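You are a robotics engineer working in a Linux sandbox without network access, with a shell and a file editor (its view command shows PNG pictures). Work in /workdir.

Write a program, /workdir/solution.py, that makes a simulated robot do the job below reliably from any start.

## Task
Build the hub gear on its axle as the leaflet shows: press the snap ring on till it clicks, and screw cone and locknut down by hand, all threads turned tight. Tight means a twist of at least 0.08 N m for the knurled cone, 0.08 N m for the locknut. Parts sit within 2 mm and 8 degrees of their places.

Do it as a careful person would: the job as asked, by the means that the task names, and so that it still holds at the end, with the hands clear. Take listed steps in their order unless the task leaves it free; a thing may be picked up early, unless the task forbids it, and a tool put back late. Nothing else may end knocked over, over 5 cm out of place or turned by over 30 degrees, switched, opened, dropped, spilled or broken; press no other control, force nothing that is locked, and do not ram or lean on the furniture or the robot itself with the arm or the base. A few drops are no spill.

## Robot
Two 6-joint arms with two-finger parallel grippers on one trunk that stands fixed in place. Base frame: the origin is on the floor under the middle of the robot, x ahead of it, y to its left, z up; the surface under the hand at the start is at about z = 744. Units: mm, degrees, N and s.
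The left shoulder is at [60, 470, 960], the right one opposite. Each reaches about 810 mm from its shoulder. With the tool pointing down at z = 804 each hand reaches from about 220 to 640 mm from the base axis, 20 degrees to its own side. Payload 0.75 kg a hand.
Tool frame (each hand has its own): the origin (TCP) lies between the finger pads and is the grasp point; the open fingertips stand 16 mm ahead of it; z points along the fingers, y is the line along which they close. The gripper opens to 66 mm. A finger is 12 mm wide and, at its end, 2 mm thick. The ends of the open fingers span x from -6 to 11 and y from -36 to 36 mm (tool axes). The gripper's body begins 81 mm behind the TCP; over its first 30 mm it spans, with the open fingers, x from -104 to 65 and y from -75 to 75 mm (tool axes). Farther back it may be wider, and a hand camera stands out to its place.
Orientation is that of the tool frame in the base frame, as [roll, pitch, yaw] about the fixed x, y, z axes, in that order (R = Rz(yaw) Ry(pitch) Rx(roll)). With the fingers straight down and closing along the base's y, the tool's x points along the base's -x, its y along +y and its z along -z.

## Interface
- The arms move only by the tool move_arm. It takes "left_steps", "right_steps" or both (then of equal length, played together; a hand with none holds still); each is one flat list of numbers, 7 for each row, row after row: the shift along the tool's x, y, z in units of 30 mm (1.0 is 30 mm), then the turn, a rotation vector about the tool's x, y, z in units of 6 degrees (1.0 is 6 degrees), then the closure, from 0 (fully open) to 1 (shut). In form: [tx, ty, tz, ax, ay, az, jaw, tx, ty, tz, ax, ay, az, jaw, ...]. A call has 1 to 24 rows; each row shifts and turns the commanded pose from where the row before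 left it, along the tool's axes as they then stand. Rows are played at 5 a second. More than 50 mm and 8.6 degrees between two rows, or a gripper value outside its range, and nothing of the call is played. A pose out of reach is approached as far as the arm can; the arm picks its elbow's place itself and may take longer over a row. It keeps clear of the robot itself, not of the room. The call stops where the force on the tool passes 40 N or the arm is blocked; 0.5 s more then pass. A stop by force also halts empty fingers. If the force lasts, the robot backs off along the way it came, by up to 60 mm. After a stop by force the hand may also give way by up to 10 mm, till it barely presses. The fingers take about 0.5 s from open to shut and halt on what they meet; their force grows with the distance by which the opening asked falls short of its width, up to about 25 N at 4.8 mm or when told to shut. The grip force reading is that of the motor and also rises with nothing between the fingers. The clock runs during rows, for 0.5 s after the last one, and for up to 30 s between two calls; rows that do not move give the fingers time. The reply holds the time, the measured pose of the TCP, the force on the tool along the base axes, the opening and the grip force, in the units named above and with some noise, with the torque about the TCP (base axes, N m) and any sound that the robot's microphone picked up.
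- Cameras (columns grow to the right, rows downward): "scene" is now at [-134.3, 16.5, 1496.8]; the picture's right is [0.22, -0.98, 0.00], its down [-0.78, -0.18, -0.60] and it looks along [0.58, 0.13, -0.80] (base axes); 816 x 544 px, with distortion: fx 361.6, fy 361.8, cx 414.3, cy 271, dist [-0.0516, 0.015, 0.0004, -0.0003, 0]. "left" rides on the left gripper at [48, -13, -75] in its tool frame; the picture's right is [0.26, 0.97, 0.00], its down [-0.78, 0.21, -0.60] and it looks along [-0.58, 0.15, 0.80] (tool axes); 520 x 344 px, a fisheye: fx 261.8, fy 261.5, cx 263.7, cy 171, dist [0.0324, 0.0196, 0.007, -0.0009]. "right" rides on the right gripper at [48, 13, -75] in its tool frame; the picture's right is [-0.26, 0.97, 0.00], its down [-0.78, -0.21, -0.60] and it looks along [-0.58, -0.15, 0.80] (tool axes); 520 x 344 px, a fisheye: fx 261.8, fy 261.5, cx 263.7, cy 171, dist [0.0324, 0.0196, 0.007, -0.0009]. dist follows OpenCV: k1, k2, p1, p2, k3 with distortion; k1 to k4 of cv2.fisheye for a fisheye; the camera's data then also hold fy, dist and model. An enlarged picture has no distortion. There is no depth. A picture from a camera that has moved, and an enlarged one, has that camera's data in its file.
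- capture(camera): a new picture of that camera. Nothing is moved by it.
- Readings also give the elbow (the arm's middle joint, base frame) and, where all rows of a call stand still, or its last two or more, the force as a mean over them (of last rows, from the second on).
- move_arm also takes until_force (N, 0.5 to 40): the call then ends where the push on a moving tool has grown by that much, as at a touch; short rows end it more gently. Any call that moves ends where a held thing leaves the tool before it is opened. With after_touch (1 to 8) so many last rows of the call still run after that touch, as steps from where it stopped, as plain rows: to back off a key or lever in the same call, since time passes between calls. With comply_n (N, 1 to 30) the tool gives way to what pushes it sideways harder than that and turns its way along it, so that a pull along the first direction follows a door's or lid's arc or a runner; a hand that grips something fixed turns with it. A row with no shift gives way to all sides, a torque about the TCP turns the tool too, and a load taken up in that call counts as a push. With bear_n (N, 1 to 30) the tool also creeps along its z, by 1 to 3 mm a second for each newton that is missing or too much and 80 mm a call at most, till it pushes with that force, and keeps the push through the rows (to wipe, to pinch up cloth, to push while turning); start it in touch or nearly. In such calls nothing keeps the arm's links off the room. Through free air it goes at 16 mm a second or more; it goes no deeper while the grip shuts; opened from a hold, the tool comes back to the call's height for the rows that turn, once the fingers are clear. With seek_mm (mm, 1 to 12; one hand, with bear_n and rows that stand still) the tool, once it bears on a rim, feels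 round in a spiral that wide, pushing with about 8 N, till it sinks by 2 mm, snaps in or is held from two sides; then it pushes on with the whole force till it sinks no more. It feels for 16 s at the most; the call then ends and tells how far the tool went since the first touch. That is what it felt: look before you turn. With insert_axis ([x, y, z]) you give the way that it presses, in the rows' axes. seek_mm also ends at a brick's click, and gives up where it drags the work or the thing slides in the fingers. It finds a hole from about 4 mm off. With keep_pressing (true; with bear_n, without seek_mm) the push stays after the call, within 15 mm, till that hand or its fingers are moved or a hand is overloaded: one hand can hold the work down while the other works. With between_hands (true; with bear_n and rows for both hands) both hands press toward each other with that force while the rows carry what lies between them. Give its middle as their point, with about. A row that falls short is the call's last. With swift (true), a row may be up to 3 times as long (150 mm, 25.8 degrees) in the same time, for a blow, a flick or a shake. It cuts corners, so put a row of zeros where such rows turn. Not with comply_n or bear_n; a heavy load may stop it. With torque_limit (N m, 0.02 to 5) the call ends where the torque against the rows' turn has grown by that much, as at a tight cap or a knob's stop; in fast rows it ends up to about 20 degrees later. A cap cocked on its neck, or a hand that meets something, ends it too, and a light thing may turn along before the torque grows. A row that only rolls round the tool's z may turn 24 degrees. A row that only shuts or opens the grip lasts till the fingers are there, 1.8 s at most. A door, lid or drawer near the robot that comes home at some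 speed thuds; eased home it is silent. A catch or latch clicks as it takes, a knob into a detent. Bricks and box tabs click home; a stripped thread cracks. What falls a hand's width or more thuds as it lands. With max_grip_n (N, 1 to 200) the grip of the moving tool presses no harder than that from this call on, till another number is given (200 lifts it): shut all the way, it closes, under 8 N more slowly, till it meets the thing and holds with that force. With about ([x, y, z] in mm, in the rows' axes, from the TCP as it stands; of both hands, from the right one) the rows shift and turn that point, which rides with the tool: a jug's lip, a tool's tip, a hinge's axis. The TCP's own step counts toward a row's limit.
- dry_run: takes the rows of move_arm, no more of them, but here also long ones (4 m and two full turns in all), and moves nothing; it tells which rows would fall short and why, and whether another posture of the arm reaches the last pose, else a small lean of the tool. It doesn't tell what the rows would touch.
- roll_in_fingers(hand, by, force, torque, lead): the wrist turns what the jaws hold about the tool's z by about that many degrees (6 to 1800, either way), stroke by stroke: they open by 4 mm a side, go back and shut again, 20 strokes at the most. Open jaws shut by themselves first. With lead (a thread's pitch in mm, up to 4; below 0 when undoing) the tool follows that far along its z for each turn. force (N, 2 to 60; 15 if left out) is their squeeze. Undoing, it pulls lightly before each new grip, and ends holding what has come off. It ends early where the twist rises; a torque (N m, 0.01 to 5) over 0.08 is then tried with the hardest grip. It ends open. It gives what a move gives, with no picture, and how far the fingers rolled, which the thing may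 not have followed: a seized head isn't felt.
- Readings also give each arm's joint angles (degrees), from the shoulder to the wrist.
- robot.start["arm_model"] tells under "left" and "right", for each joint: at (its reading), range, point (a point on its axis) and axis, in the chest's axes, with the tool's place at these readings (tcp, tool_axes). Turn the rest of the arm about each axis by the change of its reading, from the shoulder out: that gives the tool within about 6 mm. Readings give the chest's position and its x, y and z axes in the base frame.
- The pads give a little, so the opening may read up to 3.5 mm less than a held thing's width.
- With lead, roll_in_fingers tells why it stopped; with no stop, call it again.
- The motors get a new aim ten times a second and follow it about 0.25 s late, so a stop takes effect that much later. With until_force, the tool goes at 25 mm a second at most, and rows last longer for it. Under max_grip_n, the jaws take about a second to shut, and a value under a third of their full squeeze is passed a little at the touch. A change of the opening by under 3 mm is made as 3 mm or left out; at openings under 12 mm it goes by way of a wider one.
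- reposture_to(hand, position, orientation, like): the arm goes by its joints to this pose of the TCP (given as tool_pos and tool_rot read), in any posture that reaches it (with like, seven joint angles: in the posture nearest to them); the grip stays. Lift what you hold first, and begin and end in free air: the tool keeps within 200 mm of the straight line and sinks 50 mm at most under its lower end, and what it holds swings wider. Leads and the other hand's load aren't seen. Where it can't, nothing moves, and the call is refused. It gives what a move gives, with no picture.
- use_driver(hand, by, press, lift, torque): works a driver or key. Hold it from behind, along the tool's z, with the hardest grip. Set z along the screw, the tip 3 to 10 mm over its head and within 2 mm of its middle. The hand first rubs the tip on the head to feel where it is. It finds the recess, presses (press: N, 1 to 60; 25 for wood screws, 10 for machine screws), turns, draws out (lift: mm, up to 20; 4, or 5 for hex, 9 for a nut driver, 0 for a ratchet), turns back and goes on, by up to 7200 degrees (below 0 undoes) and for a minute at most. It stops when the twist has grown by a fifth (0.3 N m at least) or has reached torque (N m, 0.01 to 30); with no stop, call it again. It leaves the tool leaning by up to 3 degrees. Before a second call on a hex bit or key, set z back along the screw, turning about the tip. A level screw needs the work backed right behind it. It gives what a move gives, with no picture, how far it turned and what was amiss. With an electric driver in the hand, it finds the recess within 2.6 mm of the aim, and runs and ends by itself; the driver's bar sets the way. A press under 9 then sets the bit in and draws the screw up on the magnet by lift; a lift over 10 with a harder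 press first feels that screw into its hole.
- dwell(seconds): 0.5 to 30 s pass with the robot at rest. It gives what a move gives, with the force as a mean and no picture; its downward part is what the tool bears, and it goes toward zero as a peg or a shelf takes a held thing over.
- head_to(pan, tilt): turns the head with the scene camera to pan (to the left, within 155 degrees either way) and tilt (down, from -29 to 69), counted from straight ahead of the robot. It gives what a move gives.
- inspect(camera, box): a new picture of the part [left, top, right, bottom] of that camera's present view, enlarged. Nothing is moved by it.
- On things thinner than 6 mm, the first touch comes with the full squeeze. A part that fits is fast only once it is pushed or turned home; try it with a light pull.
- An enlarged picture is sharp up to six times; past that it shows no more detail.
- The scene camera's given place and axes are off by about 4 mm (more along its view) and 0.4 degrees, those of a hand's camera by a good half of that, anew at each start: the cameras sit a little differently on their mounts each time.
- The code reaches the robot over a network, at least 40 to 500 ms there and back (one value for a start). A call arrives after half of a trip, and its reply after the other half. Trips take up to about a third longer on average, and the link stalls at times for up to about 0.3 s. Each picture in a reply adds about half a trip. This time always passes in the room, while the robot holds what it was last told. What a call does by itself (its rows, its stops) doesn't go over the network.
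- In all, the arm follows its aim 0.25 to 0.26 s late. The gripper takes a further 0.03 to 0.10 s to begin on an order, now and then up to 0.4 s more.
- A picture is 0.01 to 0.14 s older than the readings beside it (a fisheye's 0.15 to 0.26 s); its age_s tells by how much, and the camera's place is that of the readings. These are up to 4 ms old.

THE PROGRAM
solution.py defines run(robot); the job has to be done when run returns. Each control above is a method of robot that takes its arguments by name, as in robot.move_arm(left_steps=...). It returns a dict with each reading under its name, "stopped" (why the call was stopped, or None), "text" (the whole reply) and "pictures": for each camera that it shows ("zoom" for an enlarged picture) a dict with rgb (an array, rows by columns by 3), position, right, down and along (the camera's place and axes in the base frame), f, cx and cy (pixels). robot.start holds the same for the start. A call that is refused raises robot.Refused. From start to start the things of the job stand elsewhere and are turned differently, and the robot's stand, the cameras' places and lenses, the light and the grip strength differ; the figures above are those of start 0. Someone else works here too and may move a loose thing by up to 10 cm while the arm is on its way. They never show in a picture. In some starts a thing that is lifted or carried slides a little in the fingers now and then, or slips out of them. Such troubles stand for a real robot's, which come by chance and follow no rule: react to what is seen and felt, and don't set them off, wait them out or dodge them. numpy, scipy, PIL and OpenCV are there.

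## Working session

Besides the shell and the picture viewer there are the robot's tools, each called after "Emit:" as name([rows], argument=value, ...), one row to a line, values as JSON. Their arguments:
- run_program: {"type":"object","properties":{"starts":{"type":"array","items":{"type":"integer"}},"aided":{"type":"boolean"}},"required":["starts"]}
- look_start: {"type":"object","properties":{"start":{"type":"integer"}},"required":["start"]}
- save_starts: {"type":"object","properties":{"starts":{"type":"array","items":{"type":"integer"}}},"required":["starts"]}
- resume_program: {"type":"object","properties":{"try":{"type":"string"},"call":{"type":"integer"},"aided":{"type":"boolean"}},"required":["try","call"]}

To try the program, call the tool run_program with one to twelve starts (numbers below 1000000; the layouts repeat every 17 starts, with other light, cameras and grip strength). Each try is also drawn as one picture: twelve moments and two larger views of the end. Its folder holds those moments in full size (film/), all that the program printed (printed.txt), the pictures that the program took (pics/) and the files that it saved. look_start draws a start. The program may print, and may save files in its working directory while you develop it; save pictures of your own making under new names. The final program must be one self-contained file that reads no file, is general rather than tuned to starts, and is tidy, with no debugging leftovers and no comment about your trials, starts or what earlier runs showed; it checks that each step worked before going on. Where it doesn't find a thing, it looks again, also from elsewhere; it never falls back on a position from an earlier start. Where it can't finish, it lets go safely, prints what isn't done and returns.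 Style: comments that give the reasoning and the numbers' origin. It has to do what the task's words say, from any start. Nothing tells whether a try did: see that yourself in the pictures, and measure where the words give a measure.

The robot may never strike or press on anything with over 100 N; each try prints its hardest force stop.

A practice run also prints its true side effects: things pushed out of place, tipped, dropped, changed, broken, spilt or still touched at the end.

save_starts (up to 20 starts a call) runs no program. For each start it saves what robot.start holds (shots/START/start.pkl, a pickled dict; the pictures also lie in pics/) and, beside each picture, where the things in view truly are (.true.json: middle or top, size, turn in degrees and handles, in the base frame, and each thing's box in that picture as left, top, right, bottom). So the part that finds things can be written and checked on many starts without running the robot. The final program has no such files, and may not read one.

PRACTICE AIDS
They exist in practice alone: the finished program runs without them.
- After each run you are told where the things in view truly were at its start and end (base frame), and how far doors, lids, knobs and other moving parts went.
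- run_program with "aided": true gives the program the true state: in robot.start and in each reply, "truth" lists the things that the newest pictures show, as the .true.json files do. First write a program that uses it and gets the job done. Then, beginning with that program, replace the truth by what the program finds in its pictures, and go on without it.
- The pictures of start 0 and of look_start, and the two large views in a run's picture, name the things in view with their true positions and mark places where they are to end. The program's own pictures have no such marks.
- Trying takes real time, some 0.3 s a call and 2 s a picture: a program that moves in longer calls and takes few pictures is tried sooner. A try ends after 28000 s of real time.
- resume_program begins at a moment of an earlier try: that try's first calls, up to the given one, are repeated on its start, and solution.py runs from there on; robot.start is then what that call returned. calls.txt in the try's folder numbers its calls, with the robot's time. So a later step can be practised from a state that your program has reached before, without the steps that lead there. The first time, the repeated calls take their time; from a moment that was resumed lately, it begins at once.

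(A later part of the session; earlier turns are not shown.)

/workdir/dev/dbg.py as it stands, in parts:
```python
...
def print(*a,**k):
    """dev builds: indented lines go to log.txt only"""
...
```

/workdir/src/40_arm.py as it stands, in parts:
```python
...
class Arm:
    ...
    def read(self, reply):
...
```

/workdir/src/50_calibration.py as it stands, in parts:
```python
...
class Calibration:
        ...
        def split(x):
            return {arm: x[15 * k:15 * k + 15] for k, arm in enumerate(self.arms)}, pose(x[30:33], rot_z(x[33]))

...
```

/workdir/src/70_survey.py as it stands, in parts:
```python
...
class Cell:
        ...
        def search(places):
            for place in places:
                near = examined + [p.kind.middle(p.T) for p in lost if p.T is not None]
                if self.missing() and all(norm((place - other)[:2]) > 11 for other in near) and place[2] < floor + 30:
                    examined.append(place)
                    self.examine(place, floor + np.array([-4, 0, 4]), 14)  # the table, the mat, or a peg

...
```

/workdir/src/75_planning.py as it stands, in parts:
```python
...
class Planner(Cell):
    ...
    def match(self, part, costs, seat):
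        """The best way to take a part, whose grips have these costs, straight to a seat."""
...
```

```bash
cd /workdir; cat src/80_handling.py; ls runs/070_start360
```

```text
# ---------------------------------------------------------------------------------------------
# Picking parts up and putting them in their places. Each arm keeps an error of its own of some
# tenths of a mm, so the hand that does a job measures both the part and the place with its camera.
# ---------------------------------------------------------------------------------------------

class Fitter(Planner):
    def sight(self, arm, part, T, margin):
        """A close-up of a part at T, with what may hide it."""
        kind = part.kind
        middle = kind.middle(T)
        view = arm.look(middle, math.hypot(kind.radius, kind.height / 2) + margin)
        if view is None:
            raise Trouble(f"the {kind.name} is out of the camera's view")
        hiders = self.bench.hiders(view, middle, kind.radius, self.bench.family(part))
        return view, hiders + ([arm.fingers(0.1)] if part is arm.part else arm.hiders(0.8))

    def see_loose(self, arm, part):
        kind, floor = part.kind, self.bench.axle[2, 3]
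        view, hiders = self.sight(arm, part, part.T, 14)
        standing = lean_of(part.T) < 30 and part.T[2, 3] < floor + 16
        if standing:
            T = locate(view, kind, part.T[:3, 3], self.bench.axle, hiders, 8, 3)
            prior = spread(3, 0.2 if kind in SLIM else 3, 6, 0.7 + lean_of(T) / 10)
            T = by_lugs(view, kind, refine([(view, hiders)], kind.shape, T, prior, reaches=(6, 4, 3, 2)).T, hiders)
        else:
            T = lock_on(view, kind.shape, twists(kind, part.T, 4), 2, hiders, spread(1, 1.5, 3, 0.7))
        score = agreement(view, kind.shape, T, hiders)
        if kind is PIN and lean_of(T) > 75:
            score, T = lying_pin([(view, hiders)], kind.middle(part.T), [kind.middle(part.T)[2] - kind.radius], 12)
        elif score < 0.62:
            _, merit, other = locate_fallen([(view, hiders)], kind, kind.middle(part.T), [kind.lowest(part.T)], 10,
                                            lambda T: lean_of(T) > 15 or not (standing and kind in SLIM))
            T, score = (other, merit) if merit > score + 0.05 else (T, score)
        # These look alike from both ends, so the end that has counted as the top still does.
        if kind in (PIN, CONE, NUT) and lean_of(T) > 75 and T[:3, 2] @ part.T[:3, 2] < 0:
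            T = kind.reversed(T)
        show('far ' + kind.name, view, [(kind.shape, T, hiders)], f'{score:.2f}')  #dbg
        print(f'    loose {kind.name} score {score:.2f} lean {lean_of(T):.0f}', pose_step(T, part.T)[:3], T[:3, 3])  #dbg
        dump('loose', arm, view, kind, T, hiders, self.bench.axle[2, 3])  #dbg
        if score < 0.42:
            self.forget(part, f"the {kind.name} is not where it was")
        part.T = T

    def see_held(self, arm, needed=True):
        """Measure how the part lies in the fingers; it may have slid. To lay it on the mat, that
        need not succeed."""
        view, hiders = self.sight(arm, arm.part, arm.tool @ arm.held, 6)
        kind, expected = arm.part.kind, arm.tool @ arm.held  # the look has brought fresh readings
        if arm.width < 3:
            raise Trouble(f"the {kind.name} has slipped out of the hand")
        T = lock_on(view, kind.shape, twists(kind, expected, 3), 1.5, hiders, spread(1, 1.2, 4, 0.6))
        # The flat ends of a pawl tend to square up to the pads.
        pads, line, ends = apply(arm.tool, PADS), arm.tool[:3, 1], expected[:3, 0]
        starts = [expected] + [turned(expected, np.cross(ends, line) / (ends @ line) / DEG, pads)] * bool(
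            kind is PAWL_KIND and 0.8 < abs(ends @ line) < 0.995)
        # Between the pads it can sink and swing about the line along which they close.
        swung = [turned(guess, angle * line, pads)
                 for start in starts for guess in twists(kind, start, 8, 1.2) for angle in (0, -5, 5, -10, 10)]
        rivals = [lock_on(view, kind.shape, [shifted(guess, -sunk * UP) for guess in swung], 2.5, hiders,
                          spread(1.5, 2.5, 4, 1.2)) for sunk in (0, 3, 6, 9)]
        T = likeliest(view, kind.shape, T, rivals, hiders)
        score = agreement(view, kind.shape, T, hiders)
        show('held ' + kind.name, view, [(kind.shape, T, hiders)], f'{score:.2f}')  #dbg
        print(f'    held {kind.name} score {score:.2f} w {arm.width}', pose_step(inverse(arm.tool) @ T, arm.held))  #dbg
        dump('held', arm, view, kind, T, hiders, expected[2, 3])  #dbg
        if score > 0.3:
            arm.held = inverse(arm.tool) @ T
        elif needed:
            raise Trouble(f"the {kind.name} does not lie in the hand as it should")

    def see_stand(self, arm):
        axle = self.bench.axle
        view = arm.look(apply(axle, [[x, y, 0] for x, y in rectangle(32, 32)] + [[0, 0, AXLE_TOP]]), 4)
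        if view is None:
            return axle
        hiders = [(p.kind.shape, p.T, 0.7) for p in self.bench.known() if p.built] + arm.hiders(1.5)
        T = lock_on(view, AXLE, [axle], 4, hiders, spread(1, 0.22, 0.3, 0.6))
        show('stand', view, [(AXLE, T, hiders)], f'{agreement(view, AXLE, T, hiders):.2f}')  #dbg
        print(f'    stand {agreement(view, AXLE, T, hiders):.2f} n {len(matches(view, AXLE, T, hiders)[0])}', pose_step(T, axle))  #dbg
        return T if agreement(view, AXLE, T, hiders) > 0.45 else axle

    def see_built(self, arm, part, turns=True):
        """Measure a part that sits on the axle, with all that it bears: it has some play there and
        may have turned. A far turn is believed only if it fits clearly better, and none at all
        without `turns`."""
        kind, shape = part.kind, Shape()
        for member in self.bench.family(part):
            shape.add(member.kind.shape, inverse(part.T) @ member.T)
        view, hiders = self.sight(arm, part, part.T, 4)
        expected = pose(self.seat_pose(part.seat)[:3, 3], rot_z(yaw_of(part.T)))
        prior = spread(1, 0.3, 3 if turns else 0.1, 0.5)
        T, other = (lock_on(view, shape, twists(kind, expected, span, step), 3, hiders, prior, expected)
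                    for span, step in ((8 * turns, 1), (90 * turns, 1.3)))
        if evidence(view, shape, other, hiders) > evidence(view, shape, T, hiders) + 20:
            T = other
        score = agreement(view, shape, T, hiders)  #dbg
        dump('built', arm, view, kind, T, hiders, expected[2, 3])  #dbg
        show('built ' + kind.name, view, [(shape, T, hiders)], f'{score:.2f}')  #dbg
        print(f'    built {kind.name} score {score:.2f}', pose_step(T, self.seat_pose(part.seat)))  #dbg
        self.bench.move(part, T)
        return T

    def see_host(self, arm, seat):
        if not seat.mouth:
            return self.bench.axle
        if seat.host is None:
            return self.see_stand(arm)
        # A held ball ring hides all that would show how the gear ring is turned.
        return self.see_built(arm, seat.host, arm.part.kind is not BALL_RING)

    def see_over(self, arm, part, T, span, twist=9):
        """The pose of a part that is expected at T or up to a span higher, or None if it is not seen."""
        kind = part.kind
        view, hiders = self.sight(arm, part, shifted(T, span / 2 * UP), 3 + span / 2)
        guesses = [shifted(guess, z * UP) for guess in twists(kind, T, twist) for z in np.arange(0, span + 1, 2)]
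        seen = lock_on(view, kind.shape, guesses, 3, hiders, spread(0.7, 2, 4, 3), T)
        score = agreement(view, kind.shape, seen, hiders)
        show('check ' + kind.name, view, [(kind.shape, seen, hiders)], f'{score:.2f}')  #dbg
        print(f'    check {kind.name} score {score:.2f}', pose_step(seen, T))  #dbg
        dump('check', arm, view, kind, seen, hiders, T[2, 3])  #dbg
        # Seen from above, an empty hole looks somewhat like a pin's end.
        return seen if score > (0.62 if kind is PIN else 0.45) else None

    def way_in(self, arm, goal, width):
        """The line along which the hand, with what it holds, best comes down to a pose."""
        lines, costs = zip(*arm.slants(goal))
        steps = np.array([[height * line for height in (7, 14, RUN_UP)] for line in lines])
        clear = self.bench.clearance(apply(goal, arm.outline(width)) + steps[:, :, None]).min(1)
        return lines[np.argmin(costs + 6 / np.clip(clear, 0.1, 6))]

    def hover(self, plan):
        """Go over a part with the fingers as far out of the camera's way as there is room for."""
        kind = plan.part.kind
        T = shifted(plan.tool, max(RUN_UP, kind.height - kind.tip + 20) * UP)
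        widths = np.linspace(OPENING, opening_for(plan.grip.width), 8)
        self.take(plan.arm)
        self.travel(plan.arm, T, max(widths, key=lambda w: min(self.bench.clearance(apply(T, hand_points(w))), 7)))

    def grasp(self, plan):
        """Come down over a part with open fingers and shut them on it. For a part that lies flat on
        the mat, they go on till they touch that."""
        arm, part, width = plan.arm, plan.part, plan.grip.width
        grounded = apply(plan.tool, hand_points(width))[:, 2].min() < self.bench.axle[2, 3] + 0.5
        # Of sloping fingers, the upper one would pass over the part if they stayed high.
        low = grounded or plan.grip.slope != 0
        allowed = 2.5 if grounded else 0.3 if low else min(1.8, (part.kind.height - part.kind.tip) / 3)
        for leniency in (1, 1, 1.3, 1.6):
            arm.opening = opening_for(width)
            arm.approach(plan.tool, PADS, self.way_in(arm, plan.tool, arm.opening), 1.5 * low)
            miss = apply(arm.tool, PADS) - apply(plan.tool, PADS)
            print('    shut: miss', miss, 'grounded' * bool(grounded))  #dbg
            if norm(miss[:2]) < 2 * leniency and -3 * leniency < miss[2] < allowed * leniency:
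                arm.send([], 0, rest=1)
                break
            arm.go([arm.q] + arm.line(shifted(plan.tool, RUN_UP * UP), arm.tool, 6))
        print(f'    shut: width {arm.width} of {width}')  #dbg
        # The pads give, so the opening reads about 1 mm less than the part is wide.
        if abs(arm.width + 1 - width) > 2:
            arm.go([arm.q], opening_for(width), rest=3)
            arm.rise(30)
            self.bench.failures.append(plan.tool)
            raise Trouble(f"the fingers did not get hold of the {part.kind.name}")
        arm.held = inverse(arm.tool) @ part.T
        arm.held[1, 3] -= apply(arm.held, [*plan.grip.point, part.kind.tip])[1]

    def pick(self, plan):
        """Take a loose part. The close look may call for another grip, and that for another look.
        Returns the plan as it was carried out, or None if the part lies so otherwise that it fails."""
        part, kind = plan.part, plan.part.kind
        for firmness in (1, 2, 4, 8):
            self.hover(plan)
            before, tool = plan, plan.tool
            self.see_loose(plan.arm, part)
            # A round part's yaw is arbitrary, so the grips are compared by where they put the hand.
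            turn = unlikeness(part.T @ grip_poses(kind), tool)
            other = np.array([0.6 * (arm is not plan.arm) + np.minimum(25 * turn, 0.6) for arm in self.arms])
            plan = self.match(part, self.bench.grip_costs(self.arms, part, part.T)[0] + firmness * other, plan.seat)
            if plan.cost > before.cost + 4 + firmness:
                return None
            change = pose_step(plan.tool, tool)
            if plan.arm is before.arm and norm(change[3:]) < 25 and norm(change[:3]) < 10:
                break
        else:
            return None
        print(f'  pick {kind.name} {plan.arm.side} cost {plan.cost:.1f} b {plan.grip.bearing:.0f} tilt {plan.tilt} turn {plan.turn} lift {plan.lift:.1f} slope {plan.grip.slope}')  #dbg
        self.grasp(plan)
        plan.arm.part, part.T = part, None
        plan.arm.rise(25, rest=2)
        self.see_held(plan.arm)
        plan.grip = kind.grips[kind.grips.index(plan.grip) % 2] if plan.grip.slope else plan.grip
        return plan

    def aim(self, plan, host=None):
        """The tool pose that has the held part in its seat. One that has tipped far in the fingers
        can only be set down on the mat, as it hangs."""
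        kind, seat, askew = plan.part.kind, plan.seat, plan.hold @ plan.arm.held
        T = (self.seat_pose(seat) if host is None else host @ seat.local) @ pose(rotation=rot_z(plan.turn))
        if lean_of(askew) > 14 and seat.mouth:
            raise Trouble(f"the {kind.name} has tipped in the fingers")
        spun = T @ pose(rotation=rot_z(yaw_of(askew)))
        if not seat.mouth:
            T = settled(kind, (T @ askew if lean_of(askew) > 14 else spun)[:3, :3], kind.middle(T), kind.lowest(T))
        elif kind.turn < 10:
            T = spun
        return T @ inverse(plan.arm.held)

    def sink(self, arm, goal, point, lag, beyond):
        """Go straight down to a pose, aiming so far beyond it. The soft arm pushes with about 1.3 N for
        each mm that it falls behind, so it gives up at a lag. Returns by how much it misses the pose."""
        miss = apply(arm.tool, point) - apply(goal, point)
        height = miss[2]
        trace = []  #dbg
        while True:
            trace.append((height, miss[2] - height))  #dbg
            step = min(lag - max(miss[2] - height, 0), max(miss[2] + 0.3, height + beyond), 4.5)
            if step < 1:
                print('    sink', *[f'{h:.0f}:{l:.1f}' for h, l in trace], miss[:2])  #dbg
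                return miss
            arm.shift(-step * UP)
            height, miss = height - step, apply(arm.tool, point) - apply(goal, point)

    def insert(self, plan):
        """Bring the held part into its seat; where it lands on the rim, look again and try again.
        Returns the pose of the seat."""
        arm, seat, name = plan.arm, plan.seat, plan.part.kind.name
        lift = plan.lift * bool(seat.mouth)  # on the mat, the fingers may as well touch
        # Parts that go beside the axle first come down a little farther from it.
        away = 4 * unit((self.seat_pose(seat) - self.bench.axle)[:3, 3] * [1, 1, 0]) * seat.aside
        self.travel(arm, shifted(self.aim(plan), (seat.mouth + RUN_UP) * UP + away))
        # If two tries at the place as it is seen miss, the next ones go round it.
        offsets = [0 * UP] * 2 + [polar(r, 144 * k + 40 * r) for r in (0.8, 1.5) for k in range(5)]
        for attempt, offset in enumerate(offsets):
            self.see_held(arm, seat.mouth > 0)
            host = self.see_host(arm, seat)
            goal, point, leeway = self.aim(plan, host), arm.held[:3, 3], attempt / 8
            entry = shifted(goal, max(seat.mouth, lift + 1) * UP)
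            off = arm.approach(shifted(entry, offset), point, self.way_in(arm, entry, arm.width), 1.0)
            # Far off, a push would only bear on the rim and shove the host about. And a part that is to
            # be let go over the mouth is not pushed at all, for the fingers would slide on the host.
            hanging = lift > seat.mouth - 2.9 and (apply(arm.tool, point) - apply(goal, point))[2] < lift + 1.5
            lag = 0 if seat.mouth and (hanging or off > 1.4 + leeway) else 4.5 + attempt // 4 * 1.5
            # The clutch has to centre the gear ring, which has play on the axle, so it is always pushed.
            beyond = 2.5 if plan.part.kind is CLUTCH or not (lift or seat.aside) else 0
            miss = self.sink(arm, shifted(goal, lift * UP), point, lag, beyond)
            print(f'    attempt {attempt}: above {miss[2]:.1f} lift {lift:.1f} mouth {seat.mouth:.0f}')  #dbg
            if not seat.mouth and miss[2] < 3 + plan.lift + attempt:
                return host @ seat.local
            # A part that is let go before it has entered has to hang right over its place.
            guided = miss[2] + lift < seat.mouth - 2.2
            if seat.mouth and miss[2] < 1.6 + leeway and (guided or norm(miss[:2]) < 0.8 + leeway):
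                # If it has met a rim, it may have been pushed up through the fingers instead.
                self.see_held(arm)
                if (arm.tool @ arm.held)[2, 3] < apply(arm.tool, point)[2] + 1.5:
                    return host @ seat.local
            arm.go([arm.q] + arm.line(shifted(goal, (seat.mouth + RUN_UP) * UP), arm.tool, 6), rest=2)
        raise Trouble(f"the {name} does not go into its place")

    def let_go(self, arm, width):
        """Take the push off, open a little and rise."""
        arm.go([arm.q], rest=0)
        arm.send([], opening_for(width, 3), rest=1)
        arm.part = None
        arm.rise(30, rest=2)

    def sits(self, kind, T, place):
        """The tolerance is 2 mm; sideways, the play of the part's host adds to it, and nothing can sit
        too low, though a threaded part has 6 mm to go. A part that leans by more than the pictures'
        error has caught on a rim."""
        deepest = 3 + 6 * (kind in THREADS)
        return norm((T - place)[:2, 3]) < 2.6 and -deepest < (T - place)[2, 3] < 1.9 and lean_of(T) < 3.6

    def put(self, plan):
        """Set the held part down and see whether it sits. One that does not stays a loose part."""
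        arm, part, seat = plan.arm, plan.part, plan.seat
        place = self.insert(plan)
        T = arm.tool @ arm.held
        if seat.mouth:
            part.T = pose(place[:3, 3], rot_z(yaw_of(T)))
        else:
            R = rot_z(yaw_of(T)) if lean_of(T) < 18 else T[:3, :3]
            part.T = settled(part.kind, R, part.kind.middle(T), self.bench.axle[2, 3])
        self.let_go(arm, plan.grip.width)
        if not seat.mouth:
            return
        low = shifted(part.T, -2 * UP)
        for again in range(2):
            arm = again and self.visit(part.kind.middle(part.T), 140, [arm.camera[:3, 3]]) or arm
            seen = self.see_over(arm, part, low, min(seat.mouth, 8) + 2)
            if seen is not None and seat.aside:
                part.T = seen
                place = self.see_built(arm, seat.host) @ seat.local  # the push may have turned the host
            if seen is not None and self.sits(part.kind, seen, place):
                part.T, part.seat = pose(place[:3, 3], rot_z(yaw_of(seen))), seat
                return
        print('NOT SEATED', part.kind.name)  #dbg
        part.T = seen
        if seen is None:
            raise Trouble(f"the {part.kind.name} is not seen in its place")


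calls.txt
ck
dbg
film
film.png
fits.pkl
log.txt
pics
printed.txt
solution.py
```

```bash
cd /workdir; cat src/75_planning.py; sed -n 455,470p runs/070_start363/log.txt | cut -c1-200; sed -n 394,400p runs/070_start360/log.txt | cut -c1-200;  sed -n 440,480p runs/070_start360/log.txt | cut -c1-200
```

```text
# ---------------------------------------------------------------------------------------------
# Choosing which hand takes which part, and how.
# ---------------------------------------------------------------------------------------------

RELAY = 3.0  # the cost of laying a part down on its way, to take it anew


class Seat:
    """Where a part belongs: its pose in the frame of its host (None: the axle), the height over
    that at which it meets something to slide onto, and from how high it may be let go."""

    def __init__(self, host, local, mouth=0.0, drop=0.0):
        self.host, self.local, self.mouth, self.drop = host, local, mouth, drop
        self.aside = host is not None and bool(local[:2, 3].any())  # on the hub, but beside the axle
        self.costs = self.lifts = None


class Plan:
    def __init__(self, cost, arm, part, grip, tilt, seat=None, turn=0.0, lift=0.0):
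        self.cost, self.arm, self.part, self.grip, self.tilt = cost, arm, part, grip, tilt
        self.seat, self.turn, self.lift = seat, turn, lift

    @property
    def hold(self):
        return grip_pose(self.part.kind, self.grip, self.tilt)

    @property
    def tool(self):
        return self.part.T @ self.hold


class Planner(Cell):
    def seat_pose(self, seat):
        return (self.bench.axle if seat.host is None else seat.host.T) @ seat.local

    def rate_seat(self, part, seat):
        lifts = np.linspace(0, seat.drop, math.ceil(seat.drop / 1.5) + 1)
        seat.costs, seat.lifts = self.bench.grip_costs(self.arms, part, self.seat_pose(seat), seat.mouth + RUN_UP,
                                                       lifts, 3, 2.5 if seat.mouth else 1)
        if part.kind is PAWL_KIND:
            seat.costs[:, 6:10] = seat.costs[:, [0, 1, 0, 1]]  # the sloping grips have squared up by then
            if seat.mouth:
                seat.costs[:, 2:] = np.inf
        return seat.costs.min()

    def match(self, part, costs, seat):
        """The best way to take a part, whose grips have these costs, straight to a seat."""
        kind, best = part.kind, Plan(np.inf, None, part, None, None)
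        for turn in range(0, 360, kind.turn):
            shift = round(turn / 360 * len(kind.grips))
            total = costs + np.roll(seat.costs, -shift, 1)
            a, g, t = np.unravel_index(total.argmin(), total.shape)
            if total[a, g, t] < best.cost:
                best = Plan(total[a, g, t], self.arms[a], part, kind.grips[g], TILTS[t], seat, turn,
                            seat.lifts[(g + shift) % len(kind.grips), t])
        return best

    def stopovers(self, part, arms, toppled=False, leaning=np.eye(3)):
        """A few roomy places on the mat that these arms reach well, as seats. A toppled part may
        also be laid on its side there, to face a way from which it can be stood up, or be stood
        up not quite: it rights itself from half of the lean at which it would fall. With `leaning`,
        the part is set down in that attitude instead of upright."""
        def badness(spot):
            return 40 / min(spot[1], 30) + sum(max(norm((spot[0] - SHOULDERS[a.side])[:2]) - 470, 0) / 40 for a in arms)

        kind, chosen = part.kind, []
        for point, _ in sorted(self.bench.free_spots(part), key=badness):
            if len(chosen) < 3 + 2 * toppled and all(norm(point - other) > 30 + 20 * toppled for other in chosen):
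                chosen.append(point)
        span = 360 if lean_of(leaning) else kind.turn
        step = 30 if kind is PAWL_KIND or span > kind.turn else 60
        attitudes = [rot_z(yaw) @ leaning for yaw in range(0, span, step)]
        if toppled and kind is PAWL_KIND:
            attitudes += [R @ rot([lean, 0, 0]) for R in attitudes for lean in (-10, 10)]
        attitudes += [rot_z(yaw) @ R for R in kind.falls if toppled and R is not ON_HEAD for yaw in range(0, 360, 45)]
        # To turn the driver over, the hand leans so far that it has to let go 10 mm over the mat.
        places = [settled(kind, R, point, point[2] + 10 * (kind is DRIVER and R[2, 2] < 0.9))
                  for point in chosen for R in attitudes]
        seats = [Seat(None, inverse(self.bench.axle) @ place, drop=2.0) for place in places]
        return [seat for seat in seats if self.rate_seat(part, seat) < np.inf]

    def relay(self, part, costs, seat):
        """The first move of the easiest way to a seat over up to three stopovers, with the cost of all of it."""
        ends = [self.arms[c.min((1, 2)).argmin()] for c in (costs, seat.costs)]
        stops, onward = self.stopovers(part, ends, lean_of(part.T) > 45), copy(seat)
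        for _ in range(3):
            rests = [self.match(part, stop.costs, onward).cost for stop in stops]
            onward.costs = np.min([seat.costs] + [stop.costs + rest for stop, rest in zip(stops, rests)], 0)
        firsts = [self.match(part, costs, stop) for stop in stops]
        ways = [(first.cost + rest, first) for first, rest in zip(firsts, rests)]
        return min([(np.inf, None)] + ways, key=lambda way: way[0])

    def make_room(self, part):
        """The move that takes away a neighbour which keeps the hands from a part, or None."""
        others = [p for p in self.bench.known(part) if not p.built]
        for other in sorted(others, key=lambda p: norm((p.T - part.T)[:3, 3]) - p.kind.radius)[:4]:
            place, other.T = other.T, None
            helps = self.bench.grip_costs(self.arms, part, part.T)[0].min() < np.inf
            other.T = place
            costs = self.bench.grip_costs(self.arms, other, place)[0]
            if helps and costs.min() < np.inf:
                stops = self.stopovers(other, [self.arms[costs.min((1, 2)).argmin()]])
                plans = [self.match(other, costs, stop) for stop in stops]
                if plans:
                    return min(plans, key=lambda plan: plan.cost)
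        return None

    def choose(self, parts, seats):
        """The next move: the easiest one of the best pairing of parts and seats. Where no one grip
        suits both ends, the move goes to a stopover on the mat."""
        picks = {part: self.bench.grip_costs(self.arms, part, part.T)[0] for part in parts}
        plans = {(part, seat): self.match(part, picks[part], seat) for part in parts for seat in seats}

        def cost(pair):
            # A part that lies on the hub is in the way of the others, so it goes first.
            urgent = pair[0].T[2, 3] > TABLE + 25
            return min(plans[pair].cost, picks[pair[0]].min() + pair[1].costs.min() + RELAY, 100) - 50 * urgent

        pairings = [list(zip(order, others)) for order in permutations(parts) for others in permutations(seats)]
        part, seat = min(min(pairings, key=lambda pairs: sum(map(cost, pairs))), key=cost)
        best = plans[part, seat]
        print('  choose', part.kind.name, f'direct {best.cost:.1f} pick {picks[part].min():.1f} seat {seat.costs.min():.1f} lean {lean_of(part.T):.0f}')  #dbg
        if picks[part].min() == np.inf:
            best = self.make_room(part) or best
        elif picks[part].min() + seat.costs.min() + RELAY < best.cost:
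            total, first = self.relay(part, picks[part], seat)
            best = first if total < best.cost else best
        if best.cost == np.inf:
            self.forget(part, f"no hand can take the {part.kind.name} to its place")
        return best


    check knurled cone score 0.80 [-0.88  0.1  -1.02  0.77  2.09 -0.  ]
    approach [ 1.5 -0.5  1.7] [-0.3  0.3  0.6] [ 0.5 -0.  -0.2] [0.4 0.4 0.9] elbow 57 [-0.05  0.14  1.  ] 0.8
    shut: miss [ 0.51 -0.02  0.85] 
    shut: width 22.6 of 24.3
    twists 0.03 0.05 0.03 0.03 0.02 0.03 0.06 0.06 0.0 0.06 0.04 0.04 0.08 0.06 0.06 0.07 0.05 0.1 0.02 0.08 w 22.6  [ 0.39 -0.36  0.07]
    left -2.0 turns 2.5 tight False
  stroke knurled cone left by -300 tilt 2 cost 4.4
    check knurled cone score 0.82 [-0.38  0.48 -1.29  0.65  1.8  -0.01]
    approach [1.2 1.7 3.9] [0.3 0.9 0.9] [ 0.3 -0.6 -0.3] [-0.5 -1.  -0.3] elbow 58 [-0.05  0.14  1.  ] 0.9
    shut: miss [-1.1  -0.29 -0.29] 
    shut: width 22.8 of 24.3
    twists 0.06 0.06 0.04 0.05 0.03 0.05 0.07 0.02 0.02 0.02 0.02 0.08 0.06 0.04 -0.0 0.06 0.09 0.07 0.08 0.05 w 22.8  [-0.11 -1.22  0.08]
    left -2.3 turns 3.3 tight False
Trouble: no hand can reach the knurled cone.
== checkpoint t_1202 call 1202
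   lost []
RESULT turn_over knurled cone
  choose knurled cone direct 7.0 pick 1.1 seat 0.8 lean 0
    loose knurled cone score 0.74 lean 1 [ 0.08  1.32 -1.15] [ 458.97 -138.76  744.71]
  pick knurled cone right cost 7.1 b 0 tilt 44 turn 270 lift 0.0 slope 0
    approach [ 0.4 -0.3 -0.9] [-0.2 -0.1 -0.4] [-0.1  0.2  0.4] [ 0.3 -0.5  2. ] elbow 103 [ 0.22 -0.14  1.  ] 0.5
    shut: miss [ 0.55 -0.1   0.51] grounded
    shut: width 22.8 of 24.3
    held knurled cone score 0.49 w 22.4 [ 0.02 -0.05 -0.01 -0.03  0.08  0.03]
    stand 0.73 n 82 [-1.06  0.6  -0.69  0.01  0.09 -0.  ]
    approach [ 0.7  0.  -0.3] [-0.   0.5  1. ] [-0.6 -0.6 -0.1] [0.3 0.2 1.6] elbow 87 [0.15 0.14 1.  ] 0.9
    sink 13:0.0 8:4.4 7:6.0 [1.25 2.05]
    attempt 5: above 12.5 lift 0.0 mouth 12
    held knurled cone score 0.50 w 22.4 [ 0.   -0.06  0.06 -0.02  0.08  0.03]
    stand 0.78 n 82 [-1.05  0.65 -0.38  0.03  0.09 -0.  ]
    approach [ 0.3  0.8 -0.9] [0.6 0.1 1.8] [-0.7 -0.  -0.2] [-0.6  0.1  1.1] elbow 88 [0.15 0.14 1.  ] 0.9
    sink 12:0.0 8:4.5 6:6.0 [0.53 0.29]
    attempt 6: above 12.2 lift 0.0 mouth 12
    held knurled cone score 0.49 w 22.4 [-0.06  0.14  0.04  0.03  0.02 -0.03]
    stand 0.78 n 81 [-0.9   0.55 -0.71  0.02  0.08  0.  ]
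    approach [ 0.1  0.5 -0.3] [ 0.3 -0.   1.3] [ 0.2 -0.7 -0.4] [-0.1  0.2  1.5] elbow 87 [0.16 0.14 1.  ] 1.0
    sink 12:0.0 8:4.4 6:6.0 [1.24 1.98]
    attempt 7: above 12.4 lift 0.0 mouth 12
    held knurled cone score 0.49 w 22.4 [ 0.06 -0.04 -0.12  0.07  0.05 -0.07]
    stand 0.79 n 82 [-0.99  0.53 -0.63  0.04  0.11 -0.  ]
    approach [0.2 0.8 1.2] [-0.5 -0.9 -0.1] [-0.8  0.1  0.3] [0.8 0.3 1.4] elbow 88 [0.16 0.14 1.  ] 1.0
    sink 12:0.0 8:4.4 5:7.4 [0.43 1.25]
    attempt 8: above 12.3 lift 0.0 mouth 12
    held knurled cone score 0.51 w 22.4 [-0.03  0.49  0.03 -0.33  0.39  0.37]
    stand 0.74 n 82 [-1.02  0.67 -0.9  -0.    0.09  0.  ]
    approach [-0.6 -0.1 -2.3] [0.6 0.3 1.7] [ 0.6 -0.   1.1] [-0.7  0.6  1.8] elbow 88 [0.16 0.14 1.  ] 1.1
    sink 13:0.0 8:4.2 5:7.3 [2.03 0.96]
    attempt 9: above 12.3 lift 0.0 mouth 12
    held knurled cone score 0.48 w 22.4 [ 0.   -0.43  0.03  0.24  1.3  -0.3 ]
    stand 0.76 n 81 [-0.75  0.51 -0.76  0.03  0.09  0.  ]
    approach [-0.5  0.2 -0.3] [-0.2 -0.1  0.6] [-0.1 -0.5  0.6] [0.9 0.6 1.2] elbow 88 [0.17 0.14 1.  ] 1.2
    sink 12:0.0 8:4.5 5:7.4 [0.56 2.41]
    attempt 10: above 12.1 lift 0.0 mouth 12
    held knurled cone score 0.50 w 22.4 [ 0.03  0.35 -0.18 -0.17  0.54  0.17]
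    stand 0.70 n 82 [-1.    0.61 -0.5   0.04  0.09 -0.  ]
    approach [0.  0.9 0.6] [-0.4 -0.5 -0. ] [-0.  -0.7 -0.2] [0.8 0.1 1.3] elbow 89 [0.17 0.14 1.  ] 1.3
    sink 12:0.0 8:4.4 5:7.3 [ 1.73 -0.23]
    attempt 11: above 12.1 lift 0.0 mouth 12
Trouble: the knurled cone does not go into its place.
== checkpoint t_1160 call 1160
    held knurled cone score 0.51 w 22.4 [-0.02 -0.02 -0.    0.05  0.03 -0.06]
    approach [-0.2 -0.1 -0.8] [ 0.5  0.5 -0.3] [ 0.3 -0.4  0.6] [-0.   0.2  0. ] elbow 102 [0.22 0.14 1.  ] 1.3
    sink 0:0.0 -2:1.8 [-0.13 -0.11]
    attempt 0: above -0.7 lift 0.0 mouth 0
```

```bash
cd /workdir; python3 - <<'E'
import glob,re,numpy as np
rows=[]
for p in sorted(glob.glob('runs/0[5-7]*/log.txt')):
    kind=None;prev=0;tot=0
    L=open(p).read().split('\n')
    for l in L:
        m=re.match(r'\s+stroke (knurled cone|locknut)',l)
        if m: kind=m.group(1)
        m=re.match(r'\s+pick (knurled cone|locknut)',l)
        if m: tot=0;prev=0
        m=re.match(r'\s+left (\S+) turns (\S+) tight (\S+)',l)
        if m:
            left,t=float(m.group(1)),float(m.group(2))
            rows.append((6-left-tot,p,kind,left,tot,m.group(3)))
            tot+= t-prev if t>prev else t; prev=t
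rows.sort(key=lambda r:-r[0])
print(len(rows))
nat=[r for r in rows if not re.search('06[5-9]_|070_',r[1])]
for r in nat[:12]: print(r)
print()
for r in rows:
    if '070_' in r[1] and r[4]<0.1: print(r)
E
```

```text
1670
(2.2, 'runs/053_start58/log.txt', 'knurled cone', 3.8, 0, 'False')
(2.2, 'runs/058_start75/log.txt', 'knurled cone', 3.8, 0, 'False')
(2.1000000000000005, 'runs/058_start75/log.txt', 'knurled cone', -0.4, 4.3, 'False')
(2.0999999999999996, 'runs/053_start58/log.txt', 'knurled cone', 2.7, 1.2, 'False')
(2.0999999999999996, 'runs/064_start7/log.txt', 'knurled cone', -0.8, 4.7, 'True')
(2.0, 'runs/053_start58/log.txt', 'knurled cone', 3.6, 0.4, 'False')
(2.0, 'runs/053_start58/log.txt', 'knurled cone', -0.6, 4.6, 'False')
(2.0, 'runs/057_start68/log.txt', 'knurled cone', 1.5, 2.5, 'False')
(2.0, 'runs/058_start75/log.txt', 'knurled cone', 2.0, 2.0, 'False')
(2.0, 'runs/058_start85/log.txt', 'knurled cone', 1.5, 2.5, 'False')
(2.0, 'runs/060_start109/log.txt', 'knurled cone', 4.0, 0, 'False')
(2.0, 'runs/064_start7/log.txt', 'knurled cone', 4.0, 0, 'False')

(7.0, 'runs/070_start363/log.txt', 'knurled cone', -1.0, 0, 'False')
(6.4, 'runs/070_start364/log.txt', 'locknut', -0.4, 0, 'False')
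(6.2, 'runs/070_start361/log.txt', 'locknut', -0.2, 0, 'False')
(6.2, 'runs/070_start362/log.txt', 'locknut', -0.2, 0, 'False')
(6.2, 'runs/070_start366/log.txt', 'knurled cone', -0.2, 0, 'False')
(6.2, 'runs/070_start368/log.txt', 'locknut', -0.2, 0, 'False')
(6.1, 'runs/070_start361/log.txt', 'locknut', -0.1, 0, 'False')
(6.1, 'runs/070_start362/log.txt', 'locknut', -0.1, 0, 'False')
(6.0, 'runs/070_start362/log.txt', 'locknut', 0.0, 0, 'False')
(5.6, 'runs/070_start360/log.txt', 'knurled cone', 0.4, 0, 'False')
(5.1, 'runs/070_start369/log.txt', 'knurled cone', 0.9, 0, 'False')
(1.7000000000000002, 'runs/070_start364/log.txt', 'knurled cone', 4.3, 0, 'False')
(1.5, 'runs/070_start366/log.txt', 'knurled cone', 4.5, 0, 'False')
(1.2999999999999998, 'runs/070_start360/log.txt', 'knurled cone', 4.7, 0, 'False')
(1.0999999999999996, 'runs/070_start361/log.txt', 'knurled cone', 4.9, 0, 'False')
(1.0999999999999996, 'runs/070_start369/log.txt', 'knurled cone', 4.9, 0, 'False')
(0.09999999999999964, 'runs/070_start362/log.txt', 'knurled cone', 5.9, 0, 'False')
(0.09999999999999964, 'runs/070_start362/log.txt', 'locknut', 5.9, 0, 'False')
(0.0, 'runs/070_start366/log.txt', 'locknut', 6.0, 0, 'False')
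(0.0, 'runs/070_start368/log.txt', 'locknut', 6.0, 0, 'False')
(-0.09999999999999964, 'runs/070_start360/log.txt', 'locknut', 6.1, 0, 'False')
(-0.09999999999999964, 'runs/070_start361/log.txt', 'locknut', 6.1, 0, 'False')
(-0.09999999999999964, 'runs/070_start364/log.txt', 'locknut', 6.1, 0, 'False')
(-0.09999999999999964, 'runs/070_start369/log.txt', 'locknut', 6.1, 0, 'False')
(-0.9000000000000004, 'runs/070_start368/log.txt', 'knurled cone', 6.9, 0, 'False')
```

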